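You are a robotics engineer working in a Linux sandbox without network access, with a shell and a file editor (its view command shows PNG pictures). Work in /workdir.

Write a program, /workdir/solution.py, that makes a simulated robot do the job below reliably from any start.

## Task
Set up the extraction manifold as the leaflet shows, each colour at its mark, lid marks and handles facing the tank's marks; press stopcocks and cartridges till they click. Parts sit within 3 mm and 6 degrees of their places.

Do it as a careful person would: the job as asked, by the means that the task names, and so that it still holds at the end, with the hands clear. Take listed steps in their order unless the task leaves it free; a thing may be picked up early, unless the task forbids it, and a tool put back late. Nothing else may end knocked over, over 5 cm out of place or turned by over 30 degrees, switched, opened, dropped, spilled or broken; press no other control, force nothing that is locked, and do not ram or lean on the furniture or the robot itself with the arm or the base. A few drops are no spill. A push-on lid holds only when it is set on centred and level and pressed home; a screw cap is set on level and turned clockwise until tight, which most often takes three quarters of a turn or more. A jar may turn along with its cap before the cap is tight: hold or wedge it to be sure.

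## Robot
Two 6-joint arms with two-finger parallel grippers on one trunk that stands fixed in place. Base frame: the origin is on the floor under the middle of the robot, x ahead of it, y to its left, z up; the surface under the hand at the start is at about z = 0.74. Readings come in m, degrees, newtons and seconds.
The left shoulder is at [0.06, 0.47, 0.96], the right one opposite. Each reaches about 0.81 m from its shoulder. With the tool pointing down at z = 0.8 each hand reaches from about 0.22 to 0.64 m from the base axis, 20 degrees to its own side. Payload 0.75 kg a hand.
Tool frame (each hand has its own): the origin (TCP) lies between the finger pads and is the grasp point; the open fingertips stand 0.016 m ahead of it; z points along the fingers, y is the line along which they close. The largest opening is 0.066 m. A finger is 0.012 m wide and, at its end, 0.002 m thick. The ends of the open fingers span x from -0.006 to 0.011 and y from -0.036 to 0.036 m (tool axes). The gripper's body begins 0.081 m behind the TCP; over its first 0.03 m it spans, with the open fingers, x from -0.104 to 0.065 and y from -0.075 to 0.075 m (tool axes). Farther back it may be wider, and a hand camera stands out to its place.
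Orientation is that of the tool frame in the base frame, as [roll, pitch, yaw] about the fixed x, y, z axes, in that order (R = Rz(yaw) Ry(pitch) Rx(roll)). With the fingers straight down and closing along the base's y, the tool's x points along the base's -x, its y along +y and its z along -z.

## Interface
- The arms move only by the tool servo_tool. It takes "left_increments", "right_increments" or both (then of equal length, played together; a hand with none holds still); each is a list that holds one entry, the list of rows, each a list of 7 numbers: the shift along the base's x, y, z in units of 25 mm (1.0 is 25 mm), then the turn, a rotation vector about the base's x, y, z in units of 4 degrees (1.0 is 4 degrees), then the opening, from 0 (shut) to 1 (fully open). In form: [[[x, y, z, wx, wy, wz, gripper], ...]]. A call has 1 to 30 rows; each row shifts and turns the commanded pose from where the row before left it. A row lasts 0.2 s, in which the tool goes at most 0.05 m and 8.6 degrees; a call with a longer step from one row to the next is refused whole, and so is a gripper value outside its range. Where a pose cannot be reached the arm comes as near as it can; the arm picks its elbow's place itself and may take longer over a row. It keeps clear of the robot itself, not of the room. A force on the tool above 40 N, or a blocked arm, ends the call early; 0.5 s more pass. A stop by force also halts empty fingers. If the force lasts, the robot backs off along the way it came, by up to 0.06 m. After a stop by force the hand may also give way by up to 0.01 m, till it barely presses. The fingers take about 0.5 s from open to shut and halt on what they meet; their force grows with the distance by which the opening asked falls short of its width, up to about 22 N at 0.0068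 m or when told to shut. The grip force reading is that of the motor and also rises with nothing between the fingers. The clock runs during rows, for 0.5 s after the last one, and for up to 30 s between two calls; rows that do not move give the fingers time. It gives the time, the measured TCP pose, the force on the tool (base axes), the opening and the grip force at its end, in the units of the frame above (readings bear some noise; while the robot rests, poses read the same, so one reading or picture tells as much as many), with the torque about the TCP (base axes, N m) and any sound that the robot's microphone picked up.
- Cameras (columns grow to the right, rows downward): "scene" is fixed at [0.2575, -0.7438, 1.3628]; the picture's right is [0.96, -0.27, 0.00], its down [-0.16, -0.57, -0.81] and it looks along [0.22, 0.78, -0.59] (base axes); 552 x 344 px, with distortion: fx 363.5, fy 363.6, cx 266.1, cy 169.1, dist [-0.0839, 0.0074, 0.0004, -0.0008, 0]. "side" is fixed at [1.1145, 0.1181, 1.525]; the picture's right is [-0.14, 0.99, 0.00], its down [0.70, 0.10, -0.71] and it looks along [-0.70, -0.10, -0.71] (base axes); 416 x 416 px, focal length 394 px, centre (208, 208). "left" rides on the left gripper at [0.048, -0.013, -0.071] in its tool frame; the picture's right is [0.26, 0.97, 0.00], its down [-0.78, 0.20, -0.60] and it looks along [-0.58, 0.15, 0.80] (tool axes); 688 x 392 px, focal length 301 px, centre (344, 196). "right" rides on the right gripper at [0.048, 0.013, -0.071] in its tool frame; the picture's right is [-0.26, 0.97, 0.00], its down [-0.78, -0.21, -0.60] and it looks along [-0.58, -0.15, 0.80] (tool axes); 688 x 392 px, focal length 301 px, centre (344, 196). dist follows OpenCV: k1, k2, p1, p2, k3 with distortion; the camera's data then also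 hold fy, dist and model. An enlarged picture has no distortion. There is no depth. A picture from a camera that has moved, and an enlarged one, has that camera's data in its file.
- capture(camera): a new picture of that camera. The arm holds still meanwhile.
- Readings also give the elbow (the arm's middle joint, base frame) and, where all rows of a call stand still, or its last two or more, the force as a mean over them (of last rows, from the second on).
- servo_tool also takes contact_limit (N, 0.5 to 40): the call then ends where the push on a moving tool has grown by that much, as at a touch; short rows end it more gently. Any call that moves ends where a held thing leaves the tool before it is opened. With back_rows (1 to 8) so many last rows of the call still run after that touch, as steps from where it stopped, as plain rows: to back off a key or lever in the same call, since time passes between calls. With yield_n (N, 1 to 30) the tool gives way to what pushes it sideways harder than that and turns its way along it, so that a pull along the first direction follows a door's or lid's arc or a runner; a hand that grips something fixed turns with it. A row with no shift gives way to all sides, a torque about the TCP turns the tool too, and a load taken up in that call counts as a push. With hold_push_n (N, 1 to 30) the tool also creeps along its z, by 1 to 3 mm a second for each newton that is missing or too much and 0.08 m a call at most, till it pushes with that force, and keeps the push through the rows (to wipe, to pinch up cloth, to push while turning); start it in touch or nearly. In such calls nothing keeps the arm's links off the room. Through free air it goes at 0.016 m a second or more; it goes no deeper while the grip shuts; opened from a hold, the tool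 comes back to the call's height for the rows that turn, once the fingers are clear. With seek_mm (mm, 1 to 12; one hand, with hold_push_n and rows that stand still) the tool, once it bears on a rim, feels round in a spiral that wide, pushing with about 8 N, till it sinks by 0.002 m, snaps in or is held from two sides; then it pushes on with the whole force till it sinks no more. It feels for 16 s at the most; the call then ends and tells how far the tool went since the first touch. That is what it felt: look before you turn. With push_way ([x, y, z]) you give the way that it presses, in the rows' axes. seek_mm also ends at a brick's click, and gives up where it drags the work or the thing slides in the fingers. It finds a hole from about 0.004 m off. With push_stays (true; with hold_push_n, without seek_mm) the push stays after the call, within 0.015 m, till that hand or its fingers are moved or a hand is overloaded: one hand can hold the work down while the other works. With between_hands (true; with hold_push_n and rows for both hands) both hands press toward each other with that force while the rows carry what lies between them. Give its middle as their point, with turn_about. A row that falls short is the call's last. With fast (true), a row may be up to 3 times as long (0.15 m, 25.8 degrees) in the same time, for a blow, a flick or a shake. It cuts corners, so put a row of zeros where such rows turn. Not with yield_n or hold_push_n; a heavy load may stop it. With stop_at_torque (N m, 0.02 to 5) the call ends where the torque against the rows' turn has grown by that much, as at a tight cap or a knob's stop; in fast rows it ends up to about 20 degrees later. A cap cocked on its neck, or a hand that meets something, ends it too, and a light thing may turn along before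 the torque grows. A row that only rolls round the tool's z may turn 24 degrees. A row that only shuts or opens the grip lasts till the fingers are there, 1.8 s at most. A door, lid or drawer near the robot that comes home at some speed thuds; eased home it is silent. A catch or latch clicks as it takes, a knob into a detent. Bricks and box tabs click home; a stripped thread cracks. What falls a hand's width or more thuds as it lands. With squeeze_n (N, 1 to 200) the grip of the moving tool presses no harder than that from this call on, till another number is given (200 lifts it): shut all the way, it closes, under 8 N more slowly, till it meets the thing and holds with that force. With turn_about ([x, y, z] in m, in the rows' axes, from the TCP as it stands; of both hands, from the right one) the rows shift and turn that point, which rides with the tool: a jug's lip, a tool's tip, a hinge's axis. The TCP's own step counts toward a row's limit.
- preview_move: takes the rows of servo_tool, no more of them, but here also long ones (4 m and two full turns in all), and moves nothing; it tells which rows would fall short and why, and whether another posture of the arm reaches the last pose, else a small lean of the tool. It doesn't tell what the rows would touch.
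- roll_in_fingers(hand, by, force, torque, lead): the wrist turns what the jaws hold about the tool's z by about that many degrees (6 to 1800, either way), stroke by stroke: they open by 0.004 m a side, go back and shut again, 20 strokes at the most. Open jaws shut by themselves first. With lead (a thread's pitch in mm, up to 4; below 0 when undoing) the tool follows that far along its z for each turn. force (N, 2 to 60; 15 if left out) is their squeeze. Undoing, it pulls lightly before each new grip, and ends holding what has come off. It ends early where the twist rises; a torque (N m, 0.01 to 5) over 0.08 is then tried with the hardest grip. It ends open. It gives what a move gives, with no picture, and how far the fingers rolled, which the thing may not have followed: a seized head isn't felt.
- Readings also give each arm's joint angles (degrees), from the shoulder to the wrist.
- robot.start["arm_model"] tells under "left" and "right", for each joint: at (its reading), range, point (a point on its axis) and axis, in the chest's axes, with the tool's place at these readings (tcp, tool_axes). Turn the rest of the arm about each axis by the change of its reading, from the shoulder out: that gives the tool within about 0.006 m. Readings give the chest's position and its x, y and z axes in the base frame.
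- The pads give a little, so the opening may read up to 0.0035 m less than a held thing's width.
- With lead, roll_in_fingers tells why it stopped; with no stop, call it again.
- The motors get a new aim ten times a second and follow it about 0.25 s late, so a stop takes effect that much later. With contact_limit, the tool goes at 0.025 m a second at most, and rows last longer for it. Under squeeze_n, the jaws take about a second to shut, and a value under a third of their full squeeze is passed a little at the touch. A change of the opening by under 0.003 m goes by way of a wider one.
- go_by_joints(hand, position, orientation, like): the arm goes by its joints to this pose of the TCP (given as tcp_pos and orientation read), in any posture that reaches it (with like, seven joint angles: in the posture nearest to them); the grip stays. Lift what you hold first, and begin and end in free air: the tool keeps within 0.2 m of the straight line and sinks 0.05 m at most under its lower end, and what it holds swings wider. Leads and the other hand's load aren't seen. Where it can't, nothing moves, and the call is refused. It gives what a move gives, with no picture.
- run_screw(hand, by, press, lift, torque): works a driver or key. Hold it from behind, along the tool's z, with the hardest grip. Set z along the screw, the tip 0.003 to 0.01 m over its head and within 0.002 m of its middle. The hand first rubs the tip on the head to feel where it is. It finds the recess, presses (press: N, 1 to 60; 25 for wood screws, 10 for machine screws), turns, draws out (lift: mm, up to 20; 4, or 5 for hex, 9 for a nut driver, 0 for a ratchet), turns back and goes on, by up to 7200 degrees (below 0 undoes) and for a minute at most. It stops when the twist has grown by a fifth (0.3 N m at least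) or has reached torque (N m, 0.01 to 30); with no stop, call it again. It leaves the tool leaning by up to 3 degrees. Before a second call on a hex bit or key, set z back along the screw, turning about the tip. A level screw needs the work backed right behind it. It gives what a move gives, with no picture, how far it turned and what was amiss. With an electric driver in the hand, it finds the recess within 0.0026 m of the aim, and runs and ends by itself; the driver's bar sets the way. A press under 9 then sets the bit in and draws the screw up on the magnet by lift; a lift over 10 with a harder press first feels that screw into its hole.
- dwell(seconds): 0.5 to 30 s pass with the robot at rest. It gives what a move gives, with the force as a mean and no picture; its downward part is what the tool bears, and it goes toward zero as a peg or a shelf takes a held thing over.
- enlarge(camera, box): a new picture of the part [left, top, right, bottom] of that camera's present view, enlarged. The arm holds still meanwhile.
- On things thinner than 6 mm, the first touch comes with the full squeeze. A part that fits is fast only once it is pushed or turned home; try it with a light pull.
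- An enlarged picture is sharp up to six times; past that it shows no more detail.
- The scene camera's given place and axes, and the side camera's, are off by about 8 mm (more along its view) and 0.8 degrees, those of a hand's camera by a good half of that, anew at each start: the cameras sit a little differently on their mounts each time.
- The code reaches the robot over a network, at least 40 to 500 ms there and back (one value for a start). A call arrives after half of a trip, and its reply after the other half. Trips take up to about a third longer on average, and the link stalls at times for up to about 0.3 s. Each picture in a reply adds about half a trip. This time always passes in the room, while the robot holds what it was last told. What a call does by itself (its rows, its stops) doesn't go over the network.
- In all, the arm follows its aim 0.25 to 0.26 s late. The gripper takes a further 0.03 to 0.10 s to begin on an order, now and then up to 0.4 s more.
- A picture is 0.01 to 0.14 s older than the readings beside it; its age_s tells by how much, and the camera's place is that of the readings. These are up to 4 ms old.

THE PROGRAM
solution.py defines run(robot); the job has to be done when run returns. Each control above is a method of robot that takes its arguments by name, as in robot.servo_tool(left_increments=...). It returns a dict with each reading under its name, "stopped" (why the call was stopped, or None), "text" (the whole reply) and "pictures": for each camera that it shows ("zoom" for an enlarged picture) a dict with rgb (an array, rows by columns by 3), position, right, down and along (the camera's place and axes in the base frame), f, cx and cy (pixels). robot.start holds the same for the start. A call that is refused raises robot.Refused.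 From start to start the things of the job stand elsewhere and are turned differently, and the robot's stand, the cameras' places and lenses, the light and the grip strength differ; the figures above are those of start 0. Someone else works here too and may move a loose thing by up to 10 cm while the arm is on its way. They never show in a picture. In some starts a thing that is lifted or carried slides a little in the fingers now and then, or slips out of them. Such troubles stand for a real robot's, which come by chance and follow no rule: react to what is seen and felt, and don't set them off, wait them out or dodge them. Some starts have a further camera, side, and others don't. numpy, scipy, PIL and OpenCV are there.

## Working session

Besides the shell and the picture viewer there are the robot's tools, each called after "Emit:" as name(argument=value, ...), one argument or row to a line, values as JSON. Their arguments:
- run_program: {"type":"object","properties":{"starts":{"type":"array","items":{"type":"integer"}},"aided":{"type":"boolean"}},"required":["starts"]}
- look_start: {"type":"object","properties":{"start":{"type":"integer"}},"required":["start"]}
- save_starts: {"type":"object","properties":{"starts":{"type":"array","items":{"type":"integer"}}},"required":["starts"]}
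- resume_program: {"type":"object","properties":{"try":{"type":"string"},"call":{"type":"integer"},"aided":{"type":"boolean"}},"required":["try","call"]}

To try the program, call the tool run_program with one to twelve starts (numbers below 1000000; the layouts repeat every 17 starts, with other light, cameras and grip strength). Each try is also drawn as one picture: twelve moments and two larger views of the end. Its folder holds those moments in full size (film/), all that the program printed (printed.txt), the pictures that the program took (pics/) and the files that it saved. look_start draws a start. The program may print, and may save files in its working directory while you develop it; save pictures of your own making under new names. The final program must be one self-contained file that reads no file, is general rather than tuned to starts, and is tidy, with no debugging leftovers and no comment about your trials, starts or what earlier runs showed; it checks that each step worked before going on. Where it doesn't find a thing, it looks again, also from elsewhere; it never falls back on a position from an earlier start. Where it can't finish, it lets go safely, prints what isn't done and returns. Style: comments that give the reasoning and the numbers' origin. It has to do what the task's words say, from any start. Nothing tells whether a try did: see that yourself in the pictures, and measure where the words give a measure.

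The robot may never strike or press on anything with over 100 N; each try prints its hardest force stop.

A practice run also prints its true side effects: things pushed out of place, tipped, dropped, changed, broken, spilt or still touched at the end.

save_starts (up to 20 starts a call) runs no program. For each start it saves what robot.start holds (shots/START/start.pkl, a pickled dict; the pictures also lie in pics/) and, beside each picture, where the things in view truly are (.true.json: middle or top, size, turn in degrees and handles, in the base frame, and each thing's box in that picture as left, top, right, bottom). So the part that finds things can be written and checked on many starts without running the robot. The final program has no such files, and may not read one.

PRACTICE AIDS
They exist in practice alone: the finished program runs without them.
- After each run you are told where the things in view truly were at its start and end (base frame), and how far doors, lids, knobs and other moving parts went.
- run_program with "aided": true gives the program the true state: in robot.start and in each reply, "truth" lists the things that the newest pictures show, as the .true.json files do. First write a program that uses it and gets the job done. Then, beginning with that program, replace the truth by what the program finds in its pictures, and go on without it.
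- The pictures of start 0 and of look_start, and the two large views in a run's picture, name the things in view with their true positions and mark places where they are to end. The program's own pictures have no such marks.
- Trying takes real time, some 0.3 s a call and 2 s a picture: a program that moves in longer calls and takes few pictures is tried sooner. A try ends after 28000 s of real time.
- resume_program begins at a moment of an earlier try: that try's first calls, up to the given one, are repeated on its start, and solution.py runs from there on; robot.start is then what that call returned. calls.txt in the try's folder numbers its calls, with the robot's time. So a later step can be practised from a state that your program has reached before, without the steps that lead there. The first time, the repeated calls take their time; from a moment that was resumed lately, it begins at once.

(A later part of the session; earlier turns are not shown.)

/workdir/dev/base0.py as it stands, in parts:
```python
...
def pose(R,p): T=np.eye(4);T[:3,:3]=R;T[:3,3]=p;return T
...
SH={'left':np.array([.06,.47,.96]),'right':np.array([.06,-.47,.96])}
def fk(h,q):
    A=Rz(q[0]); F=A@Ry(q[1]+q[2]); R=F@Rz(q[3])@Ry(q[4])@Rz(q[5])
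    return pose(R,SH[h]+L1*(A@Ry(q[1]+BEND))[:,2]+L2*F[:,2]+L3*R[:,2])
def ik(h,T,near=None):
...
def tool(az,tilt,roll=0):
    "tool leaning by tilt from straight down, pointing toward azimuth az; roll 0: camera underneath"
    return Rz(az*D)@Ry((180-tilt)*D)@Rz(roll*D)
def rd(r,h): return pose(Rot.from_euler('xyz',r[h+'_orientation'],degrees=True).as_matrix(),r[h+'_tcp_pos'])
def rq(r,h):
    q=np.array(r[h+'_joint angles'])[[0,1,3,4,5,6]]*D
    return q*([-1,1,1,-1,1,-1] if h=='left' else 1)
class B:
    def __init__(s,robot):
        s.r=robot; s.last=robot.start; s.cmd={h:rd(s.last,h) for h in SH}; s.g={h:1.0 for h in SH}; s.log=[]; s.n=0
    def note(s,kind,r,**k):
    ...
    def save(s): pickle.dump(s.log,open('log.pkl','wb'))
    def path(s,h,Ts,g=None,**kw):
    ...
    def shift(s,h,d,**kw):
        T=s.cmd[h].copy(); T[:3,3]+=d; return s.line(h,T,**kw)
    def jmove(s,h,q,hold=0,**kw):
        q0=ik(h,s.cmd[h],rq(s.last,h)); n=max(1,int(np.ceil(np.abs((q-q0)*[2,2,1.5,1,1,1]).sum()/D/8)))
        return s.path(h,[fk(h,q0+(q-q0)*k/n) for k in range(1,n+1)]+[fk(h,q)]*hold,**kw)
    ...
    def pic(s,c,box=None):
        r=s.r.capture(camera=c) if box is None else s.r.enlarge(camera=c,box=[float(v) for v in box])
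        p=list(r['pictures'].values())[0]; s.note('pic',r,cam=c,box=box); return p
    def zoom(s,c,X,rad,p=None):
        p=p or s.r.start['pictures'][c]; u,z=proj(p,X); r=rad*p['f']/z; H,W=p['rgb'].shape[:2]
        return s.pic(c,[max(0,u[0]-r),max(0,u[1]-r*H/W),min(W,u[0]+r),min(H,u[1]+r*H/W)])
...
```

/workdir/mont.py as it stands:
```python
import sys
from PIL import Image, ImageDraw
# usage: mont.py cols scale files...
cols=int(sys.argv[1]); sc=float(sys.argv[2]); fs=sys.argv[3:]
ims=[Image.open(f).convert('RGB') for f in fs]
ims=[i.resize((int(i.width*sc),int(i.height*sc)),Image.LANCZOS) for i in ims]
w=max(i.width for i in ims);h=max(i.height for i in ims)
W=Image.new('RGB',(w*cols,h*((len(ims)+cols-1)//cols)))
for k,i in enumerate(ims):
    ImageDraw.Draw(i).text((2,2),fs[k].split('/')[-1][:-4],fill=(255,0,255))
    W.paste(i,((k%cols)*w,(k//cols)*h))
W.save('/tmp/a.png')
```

```bash
cd /workdir; cat > dev/a1.py <<'E'
import sys; sys.path.insert(0,'dev')
from base0 import *
np.set_printoptions(precision=2,suppress=True,linewidth=150)
L=pickle.load(open(sys.argv[1]+'/log.pkl','rb')); h='right'
print(L[-1]['wall']-L[0]['wall'],L[-1]['time'])
for i,e in enumerate(L):
    q=ik(h,rd(e,h),rq(e,h)); c=ik(h,e['cmd'][h],q)
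    if i<7: print(e['kind'],e['time'],q/D,(c-q)/D,e[h+'_wrist_force'])
Q=np.array([ik(h,rd(e,h),rq(e,h)) for e in L])/D; C=np.array([ik(h,e['cmd'][h],rq(e,h)) for e in L])/D
for j in range(6):
    s=slice(6+21*j,6+21*j+22); print(j,'q',Q[s,j]-Q[s,j][0]); print('  c-q',C[s,j]-Q[s,j])
E
python3 dev/a1.py $(ls -d runs/* | tail -1)
```

```text
156.752747297287 155.4
move 0.9 [52.55 19.14 71.54 -0.07 90.4  52.35] [ 0.    0.09 -0.14  0.02  0.19  0.  ] [1.3, 2.9, 0.9]
move 1.9 [52.55 19.14 71.54 -0.07 90.4  52.35] [ 0.    0.09 -0.14  0.02  0.19  0.  ] [2.2, 2.8, 1.5]
move 2.9 [52.55 19.14 71.55 -0.07 90.38 52.35] [ 0.    0.09 -0.16  0.02  0.21  0.  ] [1.4, 3.2, 0.4]
move 8.1 [39.86 21.58 89.83  3.08 28.92 -2.81] [ 0.22  0.5   0.1  -3.19 -0.93  2.96] [0.5, 0.3, 2.7]
dwell 9.8 [39.87 21.67 89.89  3.07 28.87 -2.78] [ 0.2   0.41  0.04 -3.17 -0.88  2.94] [-1.5, -0.3, 1.2]
dwell 12.6 [39.83 21.77 89.82  3.12 28.95 -2.86] [ 0.25  0.31  0.11 -3.22 -0.96  3.01] [-0.5, -0.1, 1.6]
dwell 18.4 [39.8  21.81 89.94  3.03 28.89 -2.73] [ 0.28  0.27 -0.01 -3.14 -0.9   2.89] [-1.9, 0.2, 1.1]
0 q [ 0.   -0.    0.27  0.6   1.16  1.43  1.45  1.47  0.96  0.52  0.1  -0.25 -0.8  -0.92 -1.45 -1.94 -1.93 -1.91 -1.27 -0.97 -0.56 -0.5 ]
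  c-q [0.28 0.68 0.81 0.87 0.72 0.85 0.43 0.01 0.12 0.16 0.18 0.12 0.27 0.   0.12 0.22 0.61 0.99 0.75 0.85 0.83 0.78]
1 q [ 0.    0.16  0.26  0.8   1.17  1.59  1.62  1.62  1.63  1.58  1.27  0.86  0.33  0.09 -0.23 -0.72 -0.73 -0.74 -0.75 -0.75 -0.44 -0.37]
  c-q [ 0.11  0.35  0.65  0.51  0.55  0.53  0.09 -0.31 -0.72 -1.07 -1.16 -1.14 -1.02 -1.18 -1.25 -1.17 -0.76 -0.34  0.06  0.46  0.55  0.48]
2 q [ 0.    0.08  0.42  0.8   1.07  1.49  1.54  1.51  1.14  0.96  0.58  0.05 -0.48 -0.85 -0.99 -1.61 -1.71 -1.55 -1.25 -0.58 -0.27 -0.14]
  c-q [-0.38 -0.06  0.    0.03  0.15  0.13 -0.31 -0.69 -0.71 -0.94 -0.96 -0.83 -0.7  -0.72 -0.98 -0.77 -0.26 -0.02  0.07 -0.2  -0.1  -0.23]
3 q [ 0.    1.08  1.54  1.94  2.98  3.87  3.04  2.59  2.36  0.42  0.54 -0.26 -0.91 -2.38 -2.13 -3.35 -2.57 -2.51 -1.75 -0.82 -0.05 -0.05]
  c-q [-2.87 -3.15 -2.81 -2.41 -2.65 -2.74 -2.7  -3.06 -3.63 -2.48 -3.41 -3.41 -3.56 -2.88 -3.94 -3.51 -3.49 -2.75 -2.72 -2.85 -2.82 -2.82]
4 q [ 0.    0.1   1.84  2.14  3.17  3.98  3.4   2.93  1.88  1.15  0.19 -0.39 -0.99 -2.49 -3.4  -3.82 -3.84 -2.8  -2.29 -1.07 -0.41 -0.32]
  c-q [-0.51  0.19 -0.74 -0.25 -0.48 -0.49 -0.71 -1.04 -0.79 -0.85 -0.7  -0.92 -1.11 -0.41 -0.3  -0.69  0.13 -0.11  0.18 -0.24 -0.1  -0.18]
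5 q [ 0.    0.41  1.3   1.9   2.78  3.65  3.26  2.99  1.96  0.91  0.65 -0.48 -1.18 -1.79 -3.24 -3.29 -3.56 -3.04 -2.11 -1.46 -0.06 -0.06]
  c-q [2.85 3.24 3.15 3.35 3.27 3.2  2.79 2.26 2.49 2.74 2.2  2.53 2.43 2.24 2.89 2.15 3.21 3.49 3.37 3.52 2.91 2.92]
```

```bash
cd /workdir; cat > dev/a1.py <<'E'
import sys; sys.path.insert(0,'dev')
from base0 import *
np.set_printoptions(precision=2,suppress=True,linewidth=170)
L=pickle.load(open(sys.argv[1]+'/log.pkl','rb')); h='right'
Q=np.array([rq(e,h) for e in L])/D
for j in range(6):
    s=slice(6+21*j,6+21*j+22); print(j,'q',Q[s,j]-Q[s,j][0], 'others span',np.ptp(Q[s],axis=0))
E=np.array([np.r_[(rd(e,h)[:3,3]-fk(h,rq(e,h))[:3,3])*1e3,Rot.from_matrix(rd(e,h)[:3,:3]@fk(h,rq(e,h))[:3,:3].T).as_rotvec()/D] for e in L])
print(E.mean(0),E.std(0))
for e in L[:10]+L[27:40]: print(e['time'],e[h+'_tcp_pos'],e[h+'_orientation'],e[h+'_joint angles'],e[h+'_wrist_force'],e[h+'_wrist_torque'])
print(np.diff([e['wall'] for e in L])[:20])
E
python3 dev/a1.py $(ls -d runs/* | tail -1)
```

```text
0 q [ 0.   0.   0.3  0.6  1.1  1.4  1.4  1.4  1.   0.5  0.1 -0.3 -0.8 -1.  -1.5 -1.9 -1.9 -1.9 -1.2 -1.  -0.5 -0.5] others span [3.3 0.1 0.2 1.3 0.6 1. ]
1 q [ 0.   0.2  0.3  0.9  1.2  1.6  1.7  1.7  1.7  1.7  1.3  1.   0.4  0.2 -0.2 -0.7 -0.7 -0.7 -0.7 -0.7 -0.3 -0.3] others span [0.2 2.4 0.1 0.8 0.8 0.5]
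2 q [ 0.   0.1  0.5  0.9  1.1  1.6  1.6  1.6  1.2  1.   0.6  0.2 -0.4 -0.7 -0.9 -1.6 -1.6 -1.5 -1.2 -0.5 -0.2 -0.1] others span [0.  0.3 3.2 0.7 0.6 0.5]
3 q [ 0.   1.1  1.5  2.   2.9  4.   3.1  2.7  2.5  0.5  0.6 -0.1 -0.9 -2.4 -2.1 -3.1 -2.4 -2.4 -1.7 -0.8  0.   0. ] others span [0.1 0.1 0.1 7.1 0.3 1.2]
4 q [ 0.   0.1  1.7  2.   3.2  4.   3.4  2.9  1.9  1.   0.2 -0.4 -1.1 -2.5 -3.5 -3.9 -3.9 -2.8 -2.3 -1.2 -0.4 -0.4] others span [0.1 0.1 0.2 0.8 7.9 0.6]
5 q [ 0.   0.4  1.1  1.9  2.7  3.5  3.2  3.   1.9  0.9  0.6 -0.7 -1.2 -1.8 -3.4 -3.4 -3.4 -3.1 -2.  -1.7 -0.3 -0.3] others span [0.  0.  0.1 0.7 0.6 6.9]
[-0.23 -0.27  0.23  0.05 -0.02 -0.05] [0.24 0.3  0.32 0.05 0.05 0.04]
0.9 [0.3346, -0.1119, 1.0205] [-179.1, -0.6, -179.8] [52.5, 19.3, 0.0, 71.3, 0.0, 90.5, 52.3] [1.3, 2.9, 0.9] [-0.08, 0.06, 0.02]
1.9 [0.3346, -0.1119, 1.0205] [-179.1, -0.6, -179.8] [52.5, 19.3, 0.0, 71.4, 0.0, 90.5, 52.3] [2.2, 2.8, 1.5] [-0.03, 0.06, -0.01]
2.9 [0.3346, -0.1119, 1.0204] [-179.1, -0.6, -179.8] [52.5, 19.3, 0.0, 71.4, 0.0, 90.5, 52.3] [1.4, 3.2, 0.4] [-0.06, 0.01, 0.06]
8.1 [0.4965, -0.0988, 0.9537] [178.6, 39.7, -140.0] [39.9, 21.7, 0.0, 89.7, 3.1, 29.0, -2.8] [0.5, 0.3, 2.7] [-0.1, 0.12, -0.04]
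9.8 [0.4963, -0.0988, 0.9525] [178.6, 39.6, -140.0] [39.9, 21.8, 0.0, 89.8, 3.1, 28.9, -2.9] [-1.5, -0.3, 1.2] [-0.04, 0.08, -0.07]
12.6 [0.4966, -0.099, 0.9519] [178.6, 39.5, -140.0] [39.8, 21.8, 0.0, 89.8, 3.1, 28.9, -2.9] [-0.5, -0.1, 1.6] [-0.03, 0.04, -0.04]
18.4 [0.4966, -0.0996, 0.9508] [178.6, 39.4, -140.1] [39.8, 21.9, 0.0, 89.9, 3.2, 28.9, -2.9] [-1.9, 0.2, 1.1] [-0.03, 0.07, -0.01]
19.4 [0.4978, -0.1, 0.9511] [179.1, 39.6, -139.8] [39.8, 21.9, 0.0, 89.9, 2.5, 28.7, -2.6] [0.4, -0.1, 2.2] [-0.03, 0.09, 0.01]
20.4 [0.4957, -0.0978, 0.9509] [178.9, 39.6, -139.7] [40.1, 21.9, 0.0, 89.9, 2.6, 28.7, -2.6] [-1.1, -1.6, 1.3] [0.0, -0.03, -0.01]
21.4 [0.4928, -0.0945, 0.9509] [178.7, 39.6, -139.2] [40.4, 21.9, 0.0, 89.9, 3.1, 28.7, -3.1] [0.6, 0.1, 2.8] [0.02, -0.03, -0.05]
40.9 [0.5003, -0.1034, 0.9486] [178.8, 39.6, -140.4] [39.3, 22.0, 0.0, 90.1, 3.0, 28.3, -2.9] [0.6, 0.0, 1.6] [-0.01, 0.1, -0.02]
42.0 [0.4996, -0.1039, 0.9465] [178.8, 39.1, -140.4] [39.3, 22.2, 0.0, 90.1, 2.9, 28.6, -2.9] [-3.9, -2.8, 2.1] [0.08, -0.08, -0.06]
43.0 [0.5004, -0.1033, 0.9458] [178.8, 39.5, -140.4] [39.3, 22.3, 0.0, 90.2, 3.0, 28.1, -2.9] [1.0, 0.8, 2.6] [-0.08, 0.05, -0.04]
43.9 [0.4987, -0.1039, 0.9392] [178.6, 38.4, -140.5] [39.3, 22.9, 0.0, 90.2, 3.1, 28.6, -2.9] [-2.2, -2.1, 0.8] [0.03, -0.05, 0.01]
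44.9 [0.4995, -0.1032, 0.9368] [178.6, 38.4, -140.4] [39.3, 23.2, 0.0, 90.2, 3.2, 28.3, -3.1] [-0.5, 0.0, 2.4] [-0.06, 0.06, -0.04]
45.9 [0.5, -0.1038, 0.9325] [178.9, 38.1, -140.4] [39.3, 23.6, 0.0, 90.2, 2.8, 28.1, -2.7] [-1.1, -0.3, 2.0] [0.0, 0.01, -0.03]
46.9 [0.4985, -0.1045, 0.9309] [178.8, 37.5, -140.3] [39.3, 23.7, 0.0, 90.2, 2.8, 28.7, -2.8] [-3.0, -2.3, -0.4] [0.05, -0.04, -0.03]
48.0 [0.4984, -0.1044, 0.9309] [178.8, 37.5, -140.3] [39.3, 23.7, 0.0, 90.2, 2.8, 28.7, -2.8] [0.2, 0.8, 0.0] [-0.06, 0.13, 0.03]
49.0 [0.4987, -0.1045, 0.9311] [179.0, 37.5, -140.3] [39.4, 23.7, 0.0, 90.2, 2.6, 28.7, -2.6] [1.0, -0.9, -2.1] [0.04, -0.06, 0.04]
50.0 [0.4983, -0.1035, 0.9317] [178.6, 37.7, -140.4] [39.4, 23.7, 0.0, 90.2, 3.2, 28.5, -3.0] [4.2, 3.2, -2.1] [-0.02, 0.01, -0.07]
51.0 [0.4994, -0.1037, 0.9353] [179.0, 38.2, -140.3] [39.4, 23.3, 0.0, 90.2, 2.6, 28.4, -2.6] [5.0, 2.3, -1.4] [-0.08, 0.13, 0.04]
52.0 [0.4985, -0.1032, 0.9387] [178.7, 38.5, -140.3] [39.4, 23.0, 0.0, 90.2, 3.2, 28.5, -3.1] [2.6, 2.4, -3.4] [0.05, -0.09, -0.02]
53.0 [0.4993, -0.1037, 0.9443] [179.0, 39.0, -140.1] [39.4, 22.4, 0.0, 90.2, 2.7, 28.5, -2.8] [5.2, 2.9, -1.4] [-0.08, 0.07, 0.02]
[0.74 0.78 4.28 2.3  2.32 4.81 1.58 1.09 0.95 0.88 0.84 0.75 1.42 1.13 1.14 1.14 0.74 0.78 1.36 0.77]
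```

```bash
cd /workdir; sed -i 's/s.cmd={h:rd(s.last,h) for h in SH};/s.cmd={h:pose(Ry(np.pi),rd(s.last,h)[:3,3]) for h in SH};/' dev/base0.py
cat > dev/e2.py <<'E'
CAM={'left':np.array([.048,-.013,-.071]),'right':np.array([.048,.013,-.071])}
def run(robot):
    b=B(robot); T={t['name']:np.array(t['centre']) for t in robot.start['truth']}
    print(time.time())
    try:
        for h in SH:
            b.shift(h,[0,0,.04])
        b.jmove('left',ik('left',pose(tool(-10,0),[.35,.55,1.05])))
        b.jmove('right',ik('right',pose(tool(10,0),[.35,-.5,1.05])))
        for c in ('scene','side'):
            for n,r in (('glass manifold tank',.19),('white tube rack',.15),('manifold lid',.15)):
                try: b.zoom(c,T[n],r)
                except Exception as e: print(e)
        rng=np.random.default_rng(1)
        for h,n in (('left','manifold lid'),('right','glass manifold tank')):
            k=0
            while k<14:
                X=T[n]; d=X-SH[h]; az=np.arctan2(d[1],d[0])/D
                R=tool(az+rng.uniform(-40,40),rng.uniform(0,55),rng.uniform(-170,170))
                p=X-R[:,2]*rng.uniform(.12,.25)
                q=ik(h,pose(R,p))
                if q is None or p[2]<.92 or p[0]>.56 or abs(q[5])>170*D or q[4]<15*D or abs(q[3])>80*D or q[1]>60*D: continue
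                b.jmove(h,q,hold=1,g=[1,0,.5][k%3]); b.pic(h); k+=1
            b.jmove(h,ik(h,pose(tool(0,0),[.35,SH[h][1],1.05])))
    finally: b.save(); print(time.time())
E
cat dev/base0.py dev/e2.py > solution.py
```

```text
(no output)
```

Emit:
run_program(
  starts=[1,6,9,14],
  aided=true,
)

```text
start 1: the program ran to its end; ended at 260 s after 83 calls; force stops 0; side effects: none; picture: runs/005_start1/film.png
truly, at the start (base frame, m): glass manifold tank middle [0.475, -0.016, 0.795], turned -77.0 degrees; white tube rack middle [0.425, 0.3, 0.793], turned -90.0 degrees; manifold lid middle [0.507, 0.3, 0.768], turned -90.0 degrees; red collection tube middle [0.35, 0.274, 0.789], turned -90.0 degrees; yellow collection tube middle [0.35, 0.378, 0.789], turned -90.0 degrees; green collection tube middle [0.35, 0.222, 0.789], turned -90.0 degrees; blue collection tube middle [0.35, 0.326, 0.789], turned -90.0 degrees; red stopcock middle [0.298, -0.365, 0.75], turned -105.0 degrees; red extraction cartridge middle [0.55, -0.309, 0.749], turned 164.0 degrees; yellow stopcock middle [0.612, -0.103, 0.75], turned 145.0 degrees; yellow extraction cartridge middle [0.496, -0.404, 0.756], turned -162.0 degrees; green stopcock middle [0.454, -0.275, 0.757], turned 96.0 degrees; green extraction cartridge middle [0.319, -0.084, 0.749], turned 146.0 degrees; blue stopcock middle [0.259, -0.334, 0.75], turned -126.0 degrees; blue extraction cartridge middle [0.339, 0.013, 0.749], turned -162.0 degrees; manifold tube board middle [0.425, 0.3, 0.756], turned -90.0 degrees
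truly, at the end (base frame, m): glass manifold tank middle [0.475, -0.016, 0.795], turned -77.0 degrees; white tube rack middle [0.425, 0.3, 0.793], turned -90.0 degrees; manifold lid middle [0.507, 0.3, 0.768], turned -90.0 degrees; red collection tube middle [0.35, 0.274, 0.789], turned -90.0 degrees; yellow collection tube middle [0.35, 0.378, 0.789], turned -90.0 degrees; green collection tube middle [0.35, 0.222, 0.789], turned -90.0 degrees; blue collection tube middle [0.35, 0.326, 0.789], turned -90.0 degrees; red stopcock middle [0.298, -0.365, 0.75], turned -105.0 degrees; red extraction cartridge middle [0.55, -0.309, 0.749], turned 164.0 degrees; yellow stopcock middle [0.612, -0.103, 0.75], turned 145.0 degrees; yellow extraction cartridge middle [0.496, -0.404, 0.756], turned -162.0 degrees; green stopcock middle [0.454, -0.275, 0.757], turned 96.0 degrees; green extraction cartridge middle [0.319, -0.084, 0.749], turned 146.0 degrees; blue stopcock middle [0.259, -0.334, 0.75], turned -126.0 degrees; blue extraction cartridge middle [0.339, 0.013, 0.749], turned -162.0 degrees; manifold cartridge board middle [0.427, -0.315, 0.759], turned -95.0 degrees
1797991495.862497
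1797991977.3856869

start 6: the program ran to its end; ended at 231 s after 81 calls; force stops 0; side effects: none; picture: runs/005_start6/film.png
truly, at the start (base frame, m): glass manifold tank middle [0.436, 0.009, 0.795], turned -13.0 degrees; white tube rack middle [0.425, 0.3, 0.793], turned -90.0 degrees; manifold lid middle [0.507, 0.3, 0.768], turned -90.0 degrees; red collection tube middle [0.35, 0.274, 0.789], turned -90.0 degrees; yellow collection tube middle [0.35, 0.378, 0.789], turned -90.0 degrees; green collection tube middle [0.35, 0.222, 0.789], turned -90.0 degrees; blue collection tube middle [0.35, 0.326, 0.789], turned -90.0 degrees; red stopcock middle [0.303, -0.198, 0.75], turned 0.0 degrees; red extraction cartridge middle [0.529, -0.335, 0.749], turned -13.0 degrees; yellow stopcock middle [0.296, -0.401, 0.75], turned -113.0 degrees; yellow extraction cartridge middle [0.357, -0.154, 0.749], turned 21.0 degrees; green stopcock middle [0.53, -0.094, 0.75], turned -158.0 degrees; green extraction cartridge middle [0.596, -0.145, 0.749], turned -4.0 degrees; blue stopcock middle [0.546, -0.203, 0.75], turned 110.0 degrees; blue extraction cartridge middle [0.484, -0.458, 0.749], turned -20.0 degrees; manifold tube board middle [0.425, 0.3, 0.756], turned -90.0 degrees
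truly, at the end (base frame, m): glass manifold tank middle [0.436, 0.009, 0.795], turned -13.0 degrees; white tube rack middle [0.425, 0.3, 0.793], turned -90.0 degrees; manifold lid middle [0.507, 0.3, 0.768], turned -90.0 degrees; red collection tube middle [0.35, 0.274, 0.789], turned -90.0 degrees; yellow collection tube middle [0.35, 0.378, 0.789], turned -90.0 degrees; green collection tube middle [0.35, 0.222, 0.789], turned -90.0 degrees; blue collection tube middle [0.35, 0.326, 0.789], turned -90.0 degrees; red stopcock middle [0.303, -0.198, 0.75], turned 0.0 degrees; red extraction cartridge middle [0.529, -0.335, 0.749], turned -13.0 degrees; yellow stopcock middle [0.296, -0.401, 0.75], turned -113.0 degrees; yellow extraction cartridge middle [0.357, -0.154, 0.749], turned 21.0 degrees; green stopcock middle [0.53, -0.094, 0.75], turned -158.0 degrees; green extraction cartridge middle [0.596, -0.145, 0.749], turned -4.0 degrees; blue stopcock middle [0.546, -0.203, 0.75], turned 110.0 degrees; blue extraction cartridge middle [0.484, -0.458, 0.749], turned -20.0 degrees; manifold cartridge board middle [0.425, -0.31, 0.759], turned -90.0 degrees
1797991501.1254084
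1797991938.2067897

start 9: the program ran to its end; ended at 242 s after 86 calls; force stops 0; side effects: none; picture: runs/005_start9/film.png
truly, at the start (base frame, m): glass manifold tank middle [0.528, 0.039, 0.795], turned -84.0 degrees; white tube rack middle [0.381, 0.076, 0.785], turned 69.0 degrees; manifold lid middle [0.557, 0.35, 0.768], turned -90.0 degrees; red collection tube middle [0.4, 0.324, 0.789], turned -90.0 degrees; yellow collection tube middle [0.4, 0.428, 0.789], turned -90.0 degrees; green collection tube middle [0.4, 0.272, 0.789], turned -90.0 degrees; blue collection tube middle [0.4, 0.376, 0.789], turned -90.0 degrees; red stopcock middle [0.523, -0.138, 0.749], turned -70.0 degrees; red extraction cartridge middle [0.307, -0.146, 0.749], turned 101.0 degrees; yellow stopcock middle [0.482, -0.188, 0.757], turned -29.0 degrees; yellow extraction cartridge middle [0.409, -0.423, 0.749], turned -122.0 degrees; green stopcock middle [0.58, -0.21, 0.75], turned 180.0 degrees; green extraction cartridge middle [0.34, -0.278, 0.749], turned -133.0 degrees; blue stopcock middle [0.361, -0.326, 0.75], turned 139.0 degrees; blue extraction cartridge middle [0.358, -0.128, 0.749], turned 41.0 degrees; manifold tube board middle [0.475, 0.35, 0.756], turned -90.0 degrees
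truly, at the end (base frame, m): glass manifold tank middle [0.598, 0.032, 0.795], turned -79.0 degrees; white tube rack middle [0.381, 0.076, 0.785], turned 69.0 degrees; manifold lid middle [0.557, 0.35, 0.768], turned -90.0 degrees; red collection tube middle [0.4, 0.324, 0.789], turned -90.0 degrees; yellow collection tube middle [0.4, 0.428, 0.789], turned -90.0 degrees; green collection tube middle [0.4, 0.272, 0.789], turned -90.0 degrees; blue collection tube middle [0.4, 0.376, 0.789], turned -90.0 degrees; red stopcock middle [0.523, -0.138, 0.749], turned -70.0 degrees; red extraction cartridge middle [0.307, -0.146, 0.749], turned 101.0 degrees; yellow stopcock middle [0.482, -0.188, 0.757], turned -29.0 degrees; yellow extraction cartridge middle [0.409, -0.423, 0.749], turned -122.0 degrees; green stopcock middle [0.58, -0.21, 0.75], turned 180.0 degrees; green extraction cartridge middle [0.34, -0.278, 0.749], turned -133.0 degrees; blue stopcock middle [0.361, -0.326, 0.75], turned 139.0 degrees; blue extraction cartridge middle [0.358, -0.128, 0.749], turned 41.0 degrees; manifold tube board middle [0.475, 0.35, 0.756], turned -90.0 degrees
1797991505.4193642
1797991957.973967

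start 14: the program ran to its end; ended at 297 s after 87 calls; force stops 0; side effects: none; picture: runs/005_start14/film.png
truly, at the start (base frame, m): glass manifold tank middle [0.555, -0.031, 0.795], turned -86.0 degrees; white tube rack middle [0.475, 0.3, 0.793], turned -90.0 degrees; manifold lid middle [0.336, 0.034, 0.76], turned 94.0 degrees; red collection tube middle [0.4, 0.274, 0.789], turned -90.0 degrees; yellow collection tube middle [0.4, 0.378, 0.789], turned -90.0 degrees; green collection tube middle [0.4, 0.222, 0.789], turned -90.0 degrees; blue collection tube middle [0.4, 0.326, 0.789], turned -90.0 degrees; red stopcock middle [0.402, -0.25, 0.757], turned -3.0 degrees; red extraction cartridge middle [0.367, -0.15, 0.749], turned 135.0 degrees; yellow stopcock middle [0.453, -0.071, 0.75], turned 76.0 degrees; yellow extraction cartridge middle [0.335, -0.239, 0.749], turned -1.0 degrees; green stopcock middle [0.577, -0.409, 0.75], turned -65.0 degrees; green extraction cartridge middle [0.431, -0.458, 0.749], turned 79.0 degrees; blue stopcock middle [0.388, 0.009, 0.75], turned -129.0 degrees; blue extraction cartridge middle [0.59, -0.343, 0.749], turned 178.0 degrees; manifold tube board middle [0.475, 0.3, 0.756], turned -90.0 degrees
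truly, at the end (base frame, m): glass manifold tank middle [0.555, -0.031, 0.795], turned -86.0 degrees; white tube rack middle [0.475, 0.3, 0.793], turned -90.0 degrees; manifold lid middle [0.336, 0.034, 0.76], turned 94.0 degrees; red collection tube middle [0.4, 0.274, 0.789], turned -90.0 degrees; yellow collection tube middle [0.4, 0.378, 0.789], turned -90.0 degrees; green collection tube middle [0.4, 0.222, 0.789], turned -90.0 degrees; blue collection tube middle [0.4, 0.326, 0.789], turned -90.0 degrees; red stopcock middle [0.402, -0.25, 0.757], turned -3.0 degrees; red extraction cartridge middle [0.367, -0.15, 0.749], turned 135.0 degrees; yellow stopcock middle [0.453, -0.071, 0.75], turned 76.0 degrees; yellow extraction cartridge middle [0.335, -0.239, 0.749], turned -1.0 degrees; green stopcock middle [0.577, -0.409, 0.75], turned -65.0 degrees; green extraction cartridge middle [0.431, -0.458, 0.749], turned 79.0 degrees; blue stopcock middle [0.388, 0.009, 0.75], turned -129.0 degrees; blue extraction cartridge middle [0.59, -0.343, 0.749], turned 178.0 degrees; manifold cartridge board middle [0.475, -0.31, 0.759], turned -90.0 degrees
1797991501.4632165
1797992031.1651545
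```

```bash
cd /workdir; ls runs; uptime
```

```text
002_start0
003_start0
004_start0
005_start1
005_start14
005_start6
005_start9
 02:14:20 up 26 min,  0 users,  load average: 0.00, 0.00, 0.00
```

```bash
cd /workdir; ls runs/005_start14/pics/*zoom.png runs/005_start9/pics/*zoom.png; python3 mont.py 3 1.1 $(ls runs/005_start14/pics/*zoom.png | head -3) $(ls runs/005_start9/pics/*zoom.png)
```

```text
runs/005_start14/pics/009_zoom.png
runs/005_start14/pics/010_zoom.png
runs/005_start14/pics/011_zoom.png
runs/005_start14/pics/012_zoom.png
runs/005_start14/pics/014_zoom.png
runs/005_start14/pics/015_zoom.png
runs/005_start9/pics/009_zoom.png
runs/005_start9/pics/010_zoom.png
runs/005_start9/pics/011_zoom.png
runs/005_start9/pics/012_zoom.png
runs/005_start9/pics/013_zoom.png
runs/005_start9/pics/014_zoom.png
```

View /tmp/a.png

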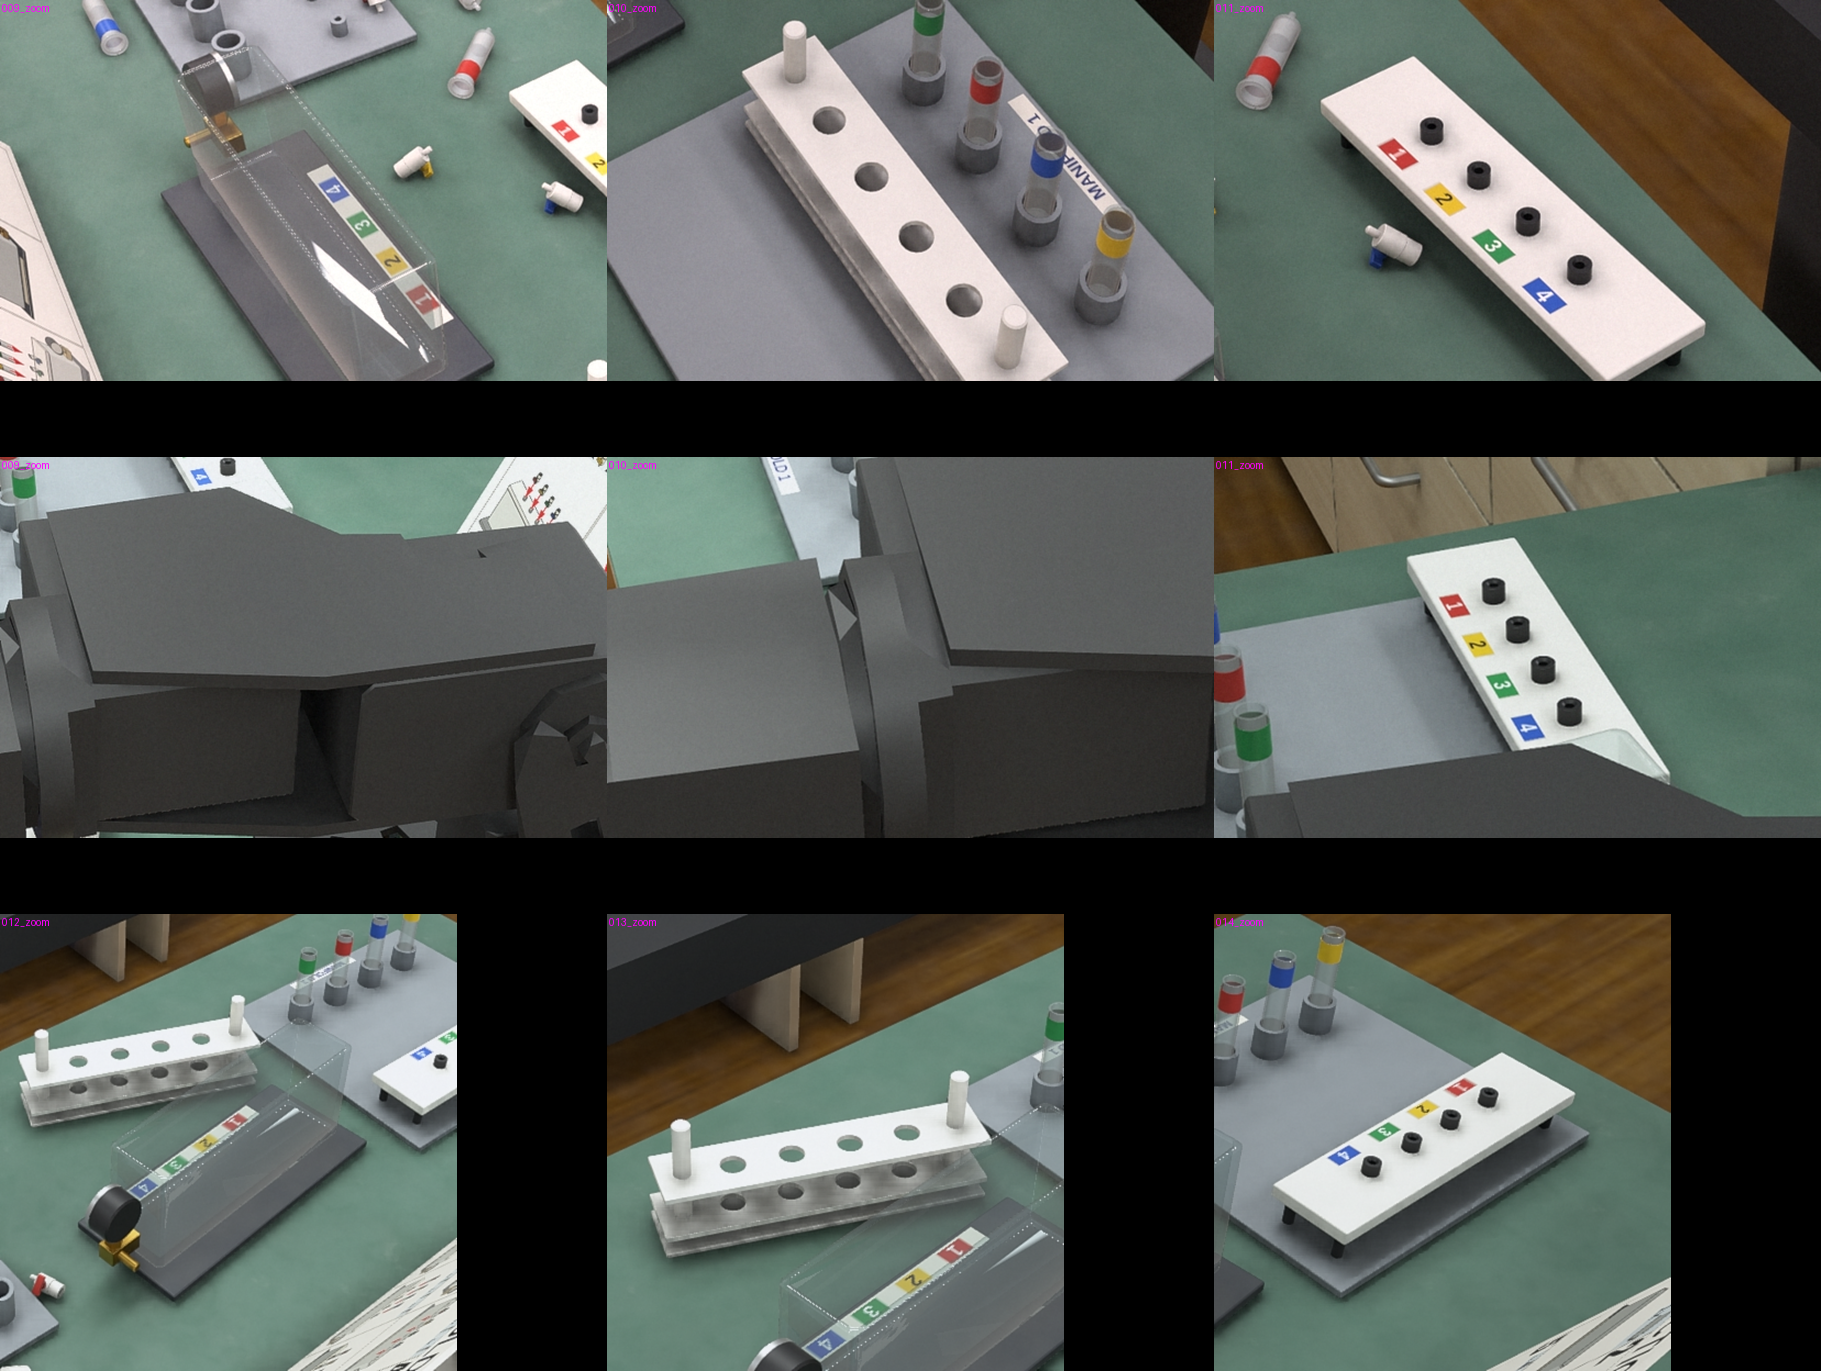

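```bash
cd /workdir; python3 mont.py 3 0.85 $(ls runs/005_start6/pics/*left.png | sed -n 2,7p) $(ls runs/005_start6/pics/*right.png | sed -n 2,7p)
```

```text
(no output)
```

View /tmp/a.png

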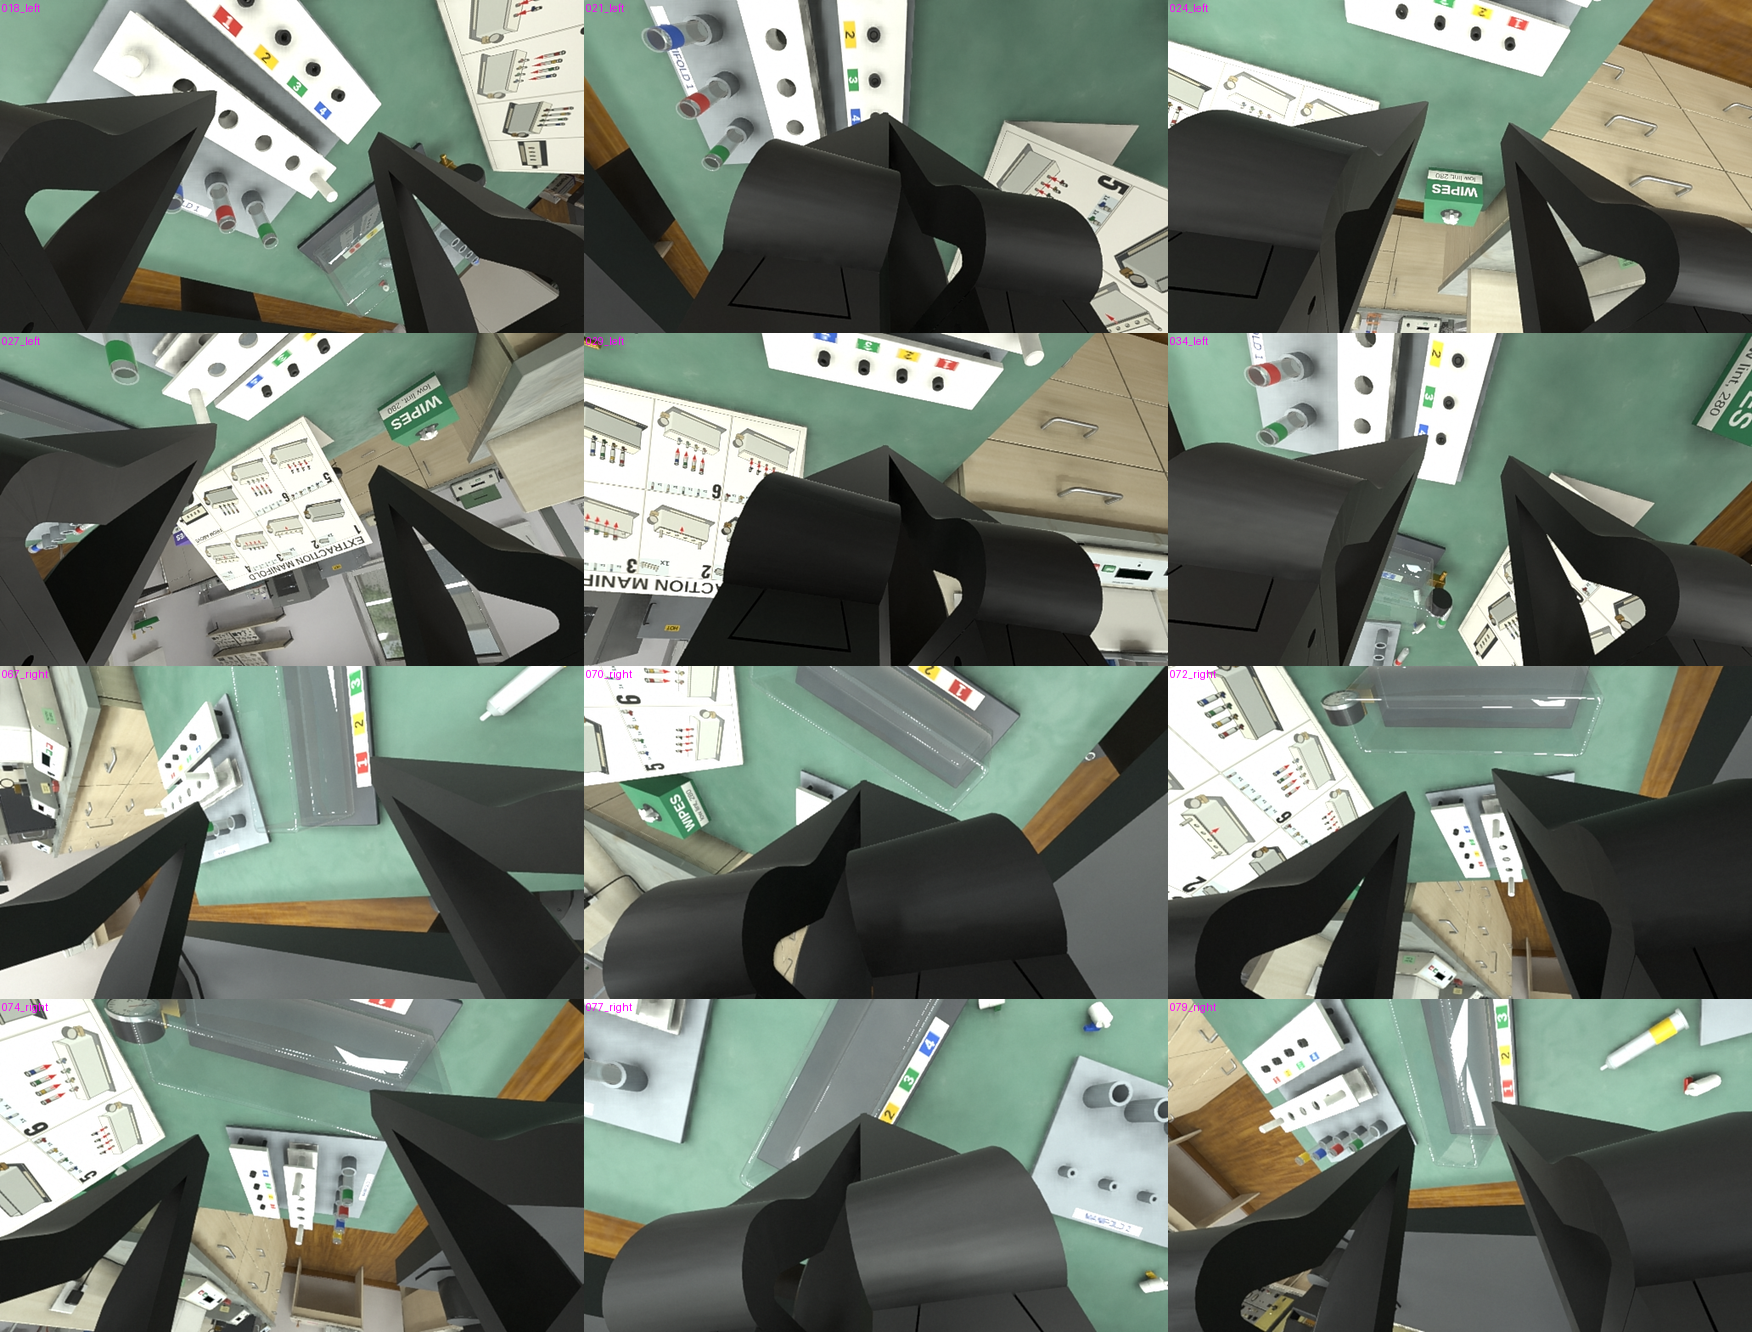

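```bash
cd /workdir; cat > dev/e3.py <<'E'
def run(robot):
    b=B(robot); T={t['name']:np.array(t['centre']) for t in robot.start['truth']}
    try:
        def view(h,az,tilt,p,zs,roll=0):
            p=np.array(p); up=np.array([0,0,max(0,.95-p[2])])
            b.jmove(h,ik(h,pose(tool(az,tilt,roll),p+up))); b.shift(h,-up,hold=2); P=b.pic(h)
            for X,r in zs:
                try: b.zoom(h,T[X] if isinstance(X,str) else X,r,P)
                except Exception as e: print(e)
            b.shift(h,up)
        if abs(T['manifold lid'][0]-.607)<.01:
            b.jmove('left',ik('left',pose(tool(-10,0),[.35,.5,1.05])))
            side=robot.start['pictures']['side']; p=np.array([.45,-.05,.96]); v=side['position']-p; v/=np.linalg.norm(v)
            z=np.cross([0,0,1],v); z/=np.linalg.norm(z)
            for R in (np.c_[np.cross(-v,z),-v,z],np.c_[-v,np.cross(z,-v),z]):
                b.jmove('right',ik('right',pose(R,p)),hold=2)
                for g in (1,.2):
                    b.shift('right',[0,0,0],g=g,hold=3)
                    b.zoom('side',p-z*.04,.075)
                b.zoom('side',p-z*.09,.15)
            b.g['right']=1
            view('right',60,65,[.33,-.21,.81],[('glass manifold tank',.2),((.37,.05,.8),.1),((.6,.08,.8),.1),('yellow stopcock',.03),('yellow extraction cartridge',.06)])
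            view('right',50,15,[.42,-.1,.93],[('yellow stopcock',.04),('yellow extraction cartridge',.07),('red extraction cartridge',.07)])
            view('right',20,55,[.33,-.42,.83],[('blue stopcock',.035),((.53,-.33,.76),.16)])
            view('right',20,0,[.52,-.33,1.0],[('blue stopcock',.05),((.53,-.33,.76),.2)])
            view('left',-45,65,[.33,.55,.81],[('white tube rack',.15),('yellow collection tube',.09),('manifold lid',.15)])
            view('left',-20,0,[.52,.3,1.0],[('white tube rack',.15),('manifold lid',.15)])
        else:
            view('right',70,68,[.24,-.27,.81],[('manifold lid',.1),('manifold lid',.15),('glass manifold tank',.2),('white tube rack',.15)])
            view('right',40,20,[.47,-.1,1.0],[('glass manifold tank',.2)],roll=45)
            view('right',40,20,[.35,-.29,.86],[('red stopcock',.04)])
            view('right',30,55,[.31,-.31,.82],[('red stopcock',.04)])
            view('left',-65,68,[.23,.25,.81],[('manifold lid',.1),('manifold lid',.15)])
            view('left',-90,0,[.33,.04,.98],[('manifold lid',.15)],roll=-90)
    finally: b.save()
E
cat dev/base0.py dev/e3.py > solution.py
```

```text
(no output)
```

Emit:
run_program(
  starts=[0,14],
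  aided=true,
)

```text
start 0: the program ran to its end; ended at 147 s after 65 calls; force stops 0; side effects: none; picture: runs/006_start0/film.png
truly, at the start (base frame, m): glass manifold tank middle [0.476, 0.067, 0.795], turned 8.0 degrees; white tube rack middle [0.509, 0.307, 0.793], turned -89.0 degrees; manifold lid middle [0.607, 0.3, 0.768], turned -90.0 degrees; red collection tube middle [0.45, 0.274, 0.789], turned -90.0 degrees; yellow collection tube middle [0.45, 0.378, 0.789], turned -90.0 degrees; green collection tube middle [0.45, 0.222, 0.789], turned -90.0 degrees; blue collection tube middle [0.45, 0.326, 0.789], turned -90.0 degrees; red stopcock middle [0.699, -0.186, 0.75], turned 176.0 degrees; red extraction cartridge middle [0.529, -0.051, 0.749], turned -178.0 degrees; yellow stopcock middle [0.381, -0.149, 0.75], turned -25.0 degrees; yellow extraction cartridge middle [0.485, -0.075, 0.749], turned -47.0 degrees; green stopcock middle [0.692, -0.292, 0.75], turned 136.0 degrees; green extraction cartridge middle [0.684, -0.257, 0.749], turned -88.0 degrees; blue stopcock middle [0.43, -0.364, 0.75], turned 57.0 degrees; blue extraction cartridge middle [0.62, -0.134, 0.749], turned -179.0 degrees; manifold tube board middle [0.525, 0.3, 0.756], turned -90.0 degrees
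truly, at the end (base frame, m): glass manifold tank middle [0.476, 0.067, 0.795], turned 8.0 degrees; white tube rack middle [0.509, 0.307, 0.793], turned -89.0 degrees; manifold lid middle [0.607, 0.3, 0.768], turned -90.0 degrees; red collection tube middle [0.45, 0.274, 0.789], turned -90.0 degrees; yellow collection tube middle [0.45, 0.378, 0.789], turned -90.0 degrees; green collection tube middle [0.45, 0.222, 0.789], turned -90.0 degrees; blue collection tube middle [0.45, 0.326, 0.789], turned -90.0 degrees; red stopcock middle [0.699, -0.186, 0.75], turned 176.0 degrees; red extraction cartridge middle [0.529, -0.051, 0.749], turned -178.0 degrees; yellow stopcock middle [0.381, -0.149, 0.75], turned -25.0 degrees; yellow extraction cartridge middle [0.485, -0.075, 0.749], turned -47.0 degrees; green stopcock middle [0.692, -0.292, 0.75], turned 136.0 degrees; green extraction cartridge middle [0.684, -0.257, 0.749], turned -88.0 degrees; blue stopcock middle [0.43, -0.364, 0.75], turned 57.0 degrees; blue extraction cartridge middle [0.62, -0.134, 0.749], turned -179.0 degrees; manifold tube board middle [0.525, 0.3, 0.756], turned -90.0 degrees
-109.3028972137399 is not a number from 0 to 392
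-44.463679588772905 is not a number from 0 to 392

start 14: the program ran to its end; ended at 128 s after 44 calls; force stops 0; side effects: none; picture: runs/006_start14/film.png
truly, at the start (base frame, m): glass manifold tank middle [0.555, -0.031, 0.795], turned -86.0 degrees; white tube rack middle [0.475, 0.3, 0.793], turned -90.0 degrees; manifold lid middle [0.336, 0.034, 0.76], turned 94.0 degrees; red collection tube middle [0.4, 0.274, 0.789], turned -90.0 degrees; yellow collection tube middle [0.4, 0.378, 0.789], turned -90.0 degrees; green collection tube middle [0.4, 0.222, 0.789], turned -90.0 degrees; blue collection tube middle [0.4, 0.326, 0.789], turned -90.0 degrees; red stopcock middle [0.402, -0.25, 0.757], turned -3.0 degrees; red extraction cartridge middle [0.367, -0.15, 0.749], turned 135.0 degrees; yellow stopcock middle [0.453, -0.071, 0.75], turned 76.0 degrees; yellow extraction cartridge middle [0.335, -0.239, 0.749], turned -1.0 degrees; green stopcock middle [0.577, -0.409, 0.75], turned -65.0 degrees; green extraction cartridge middle [0.431, -0.458, 0.749], turned 79.0 degrees; blue stopcock middle [0.388, 0.009, 0.75], turned -129.0 degrees; blue extraction cartridge middle [0.59, -0.343, 0.749], turned 178.0 degrees; manifold tube board middle [0.475, 0.3, 0.756], turned -90.0 degrees
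truly, at the end (base frame, m): glass manifold tank middle [0.555, -0.031, 0.795], turned -86.0 degrees; white tube rack middle [0.475, 0.3, 0.793], turned -90.0 degrees; manifold lid middle [0.336, 0.034, 0.76], turned 94.0 degrees; red collection tube middle [0.4, 0.274, 0.789], turned -90.0 degrees; yellow collection tube middle [0.4, 0.378, 0.789], turned -90.0 degrees; green collection tube middle [0.4, 0.222, 0.789], turned -90.0 degrees; blue collection tube middle [0.4, 0.326, 0.789], turned -90.0 degrees; red stopcock middle [0.402, -0.25, 0.757], turned -3.0 degrees; red extraction cartridge middle [0.367, -0.15, 0.749], turned 135.0 degrees; yellow stopcock middle [0.453, -0.071, 0.75], turned 76.0 degrees; yellow extraction cartridge middle [0.335, -0.239, 0.749], turned -1.0 degrees; green stopcock middle [0.577, -0.409, 0.75], turned -65.0 degrees; green extraction cartridge middle [0.431, -0.458, 0.749], turned 79.0 degrees; blue stopcock middle [0.388, 0.009, 0.75], turned -129.0 degrees; blue extraction cartridge middle [0.59, -0.343, 0.749], turned 178.0 degrees; manifold cartridge board middle [0.475, -0.31, 0.759], turned -90.0 degrees
-75.02738625603538 is not a number from 0 to 392
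```

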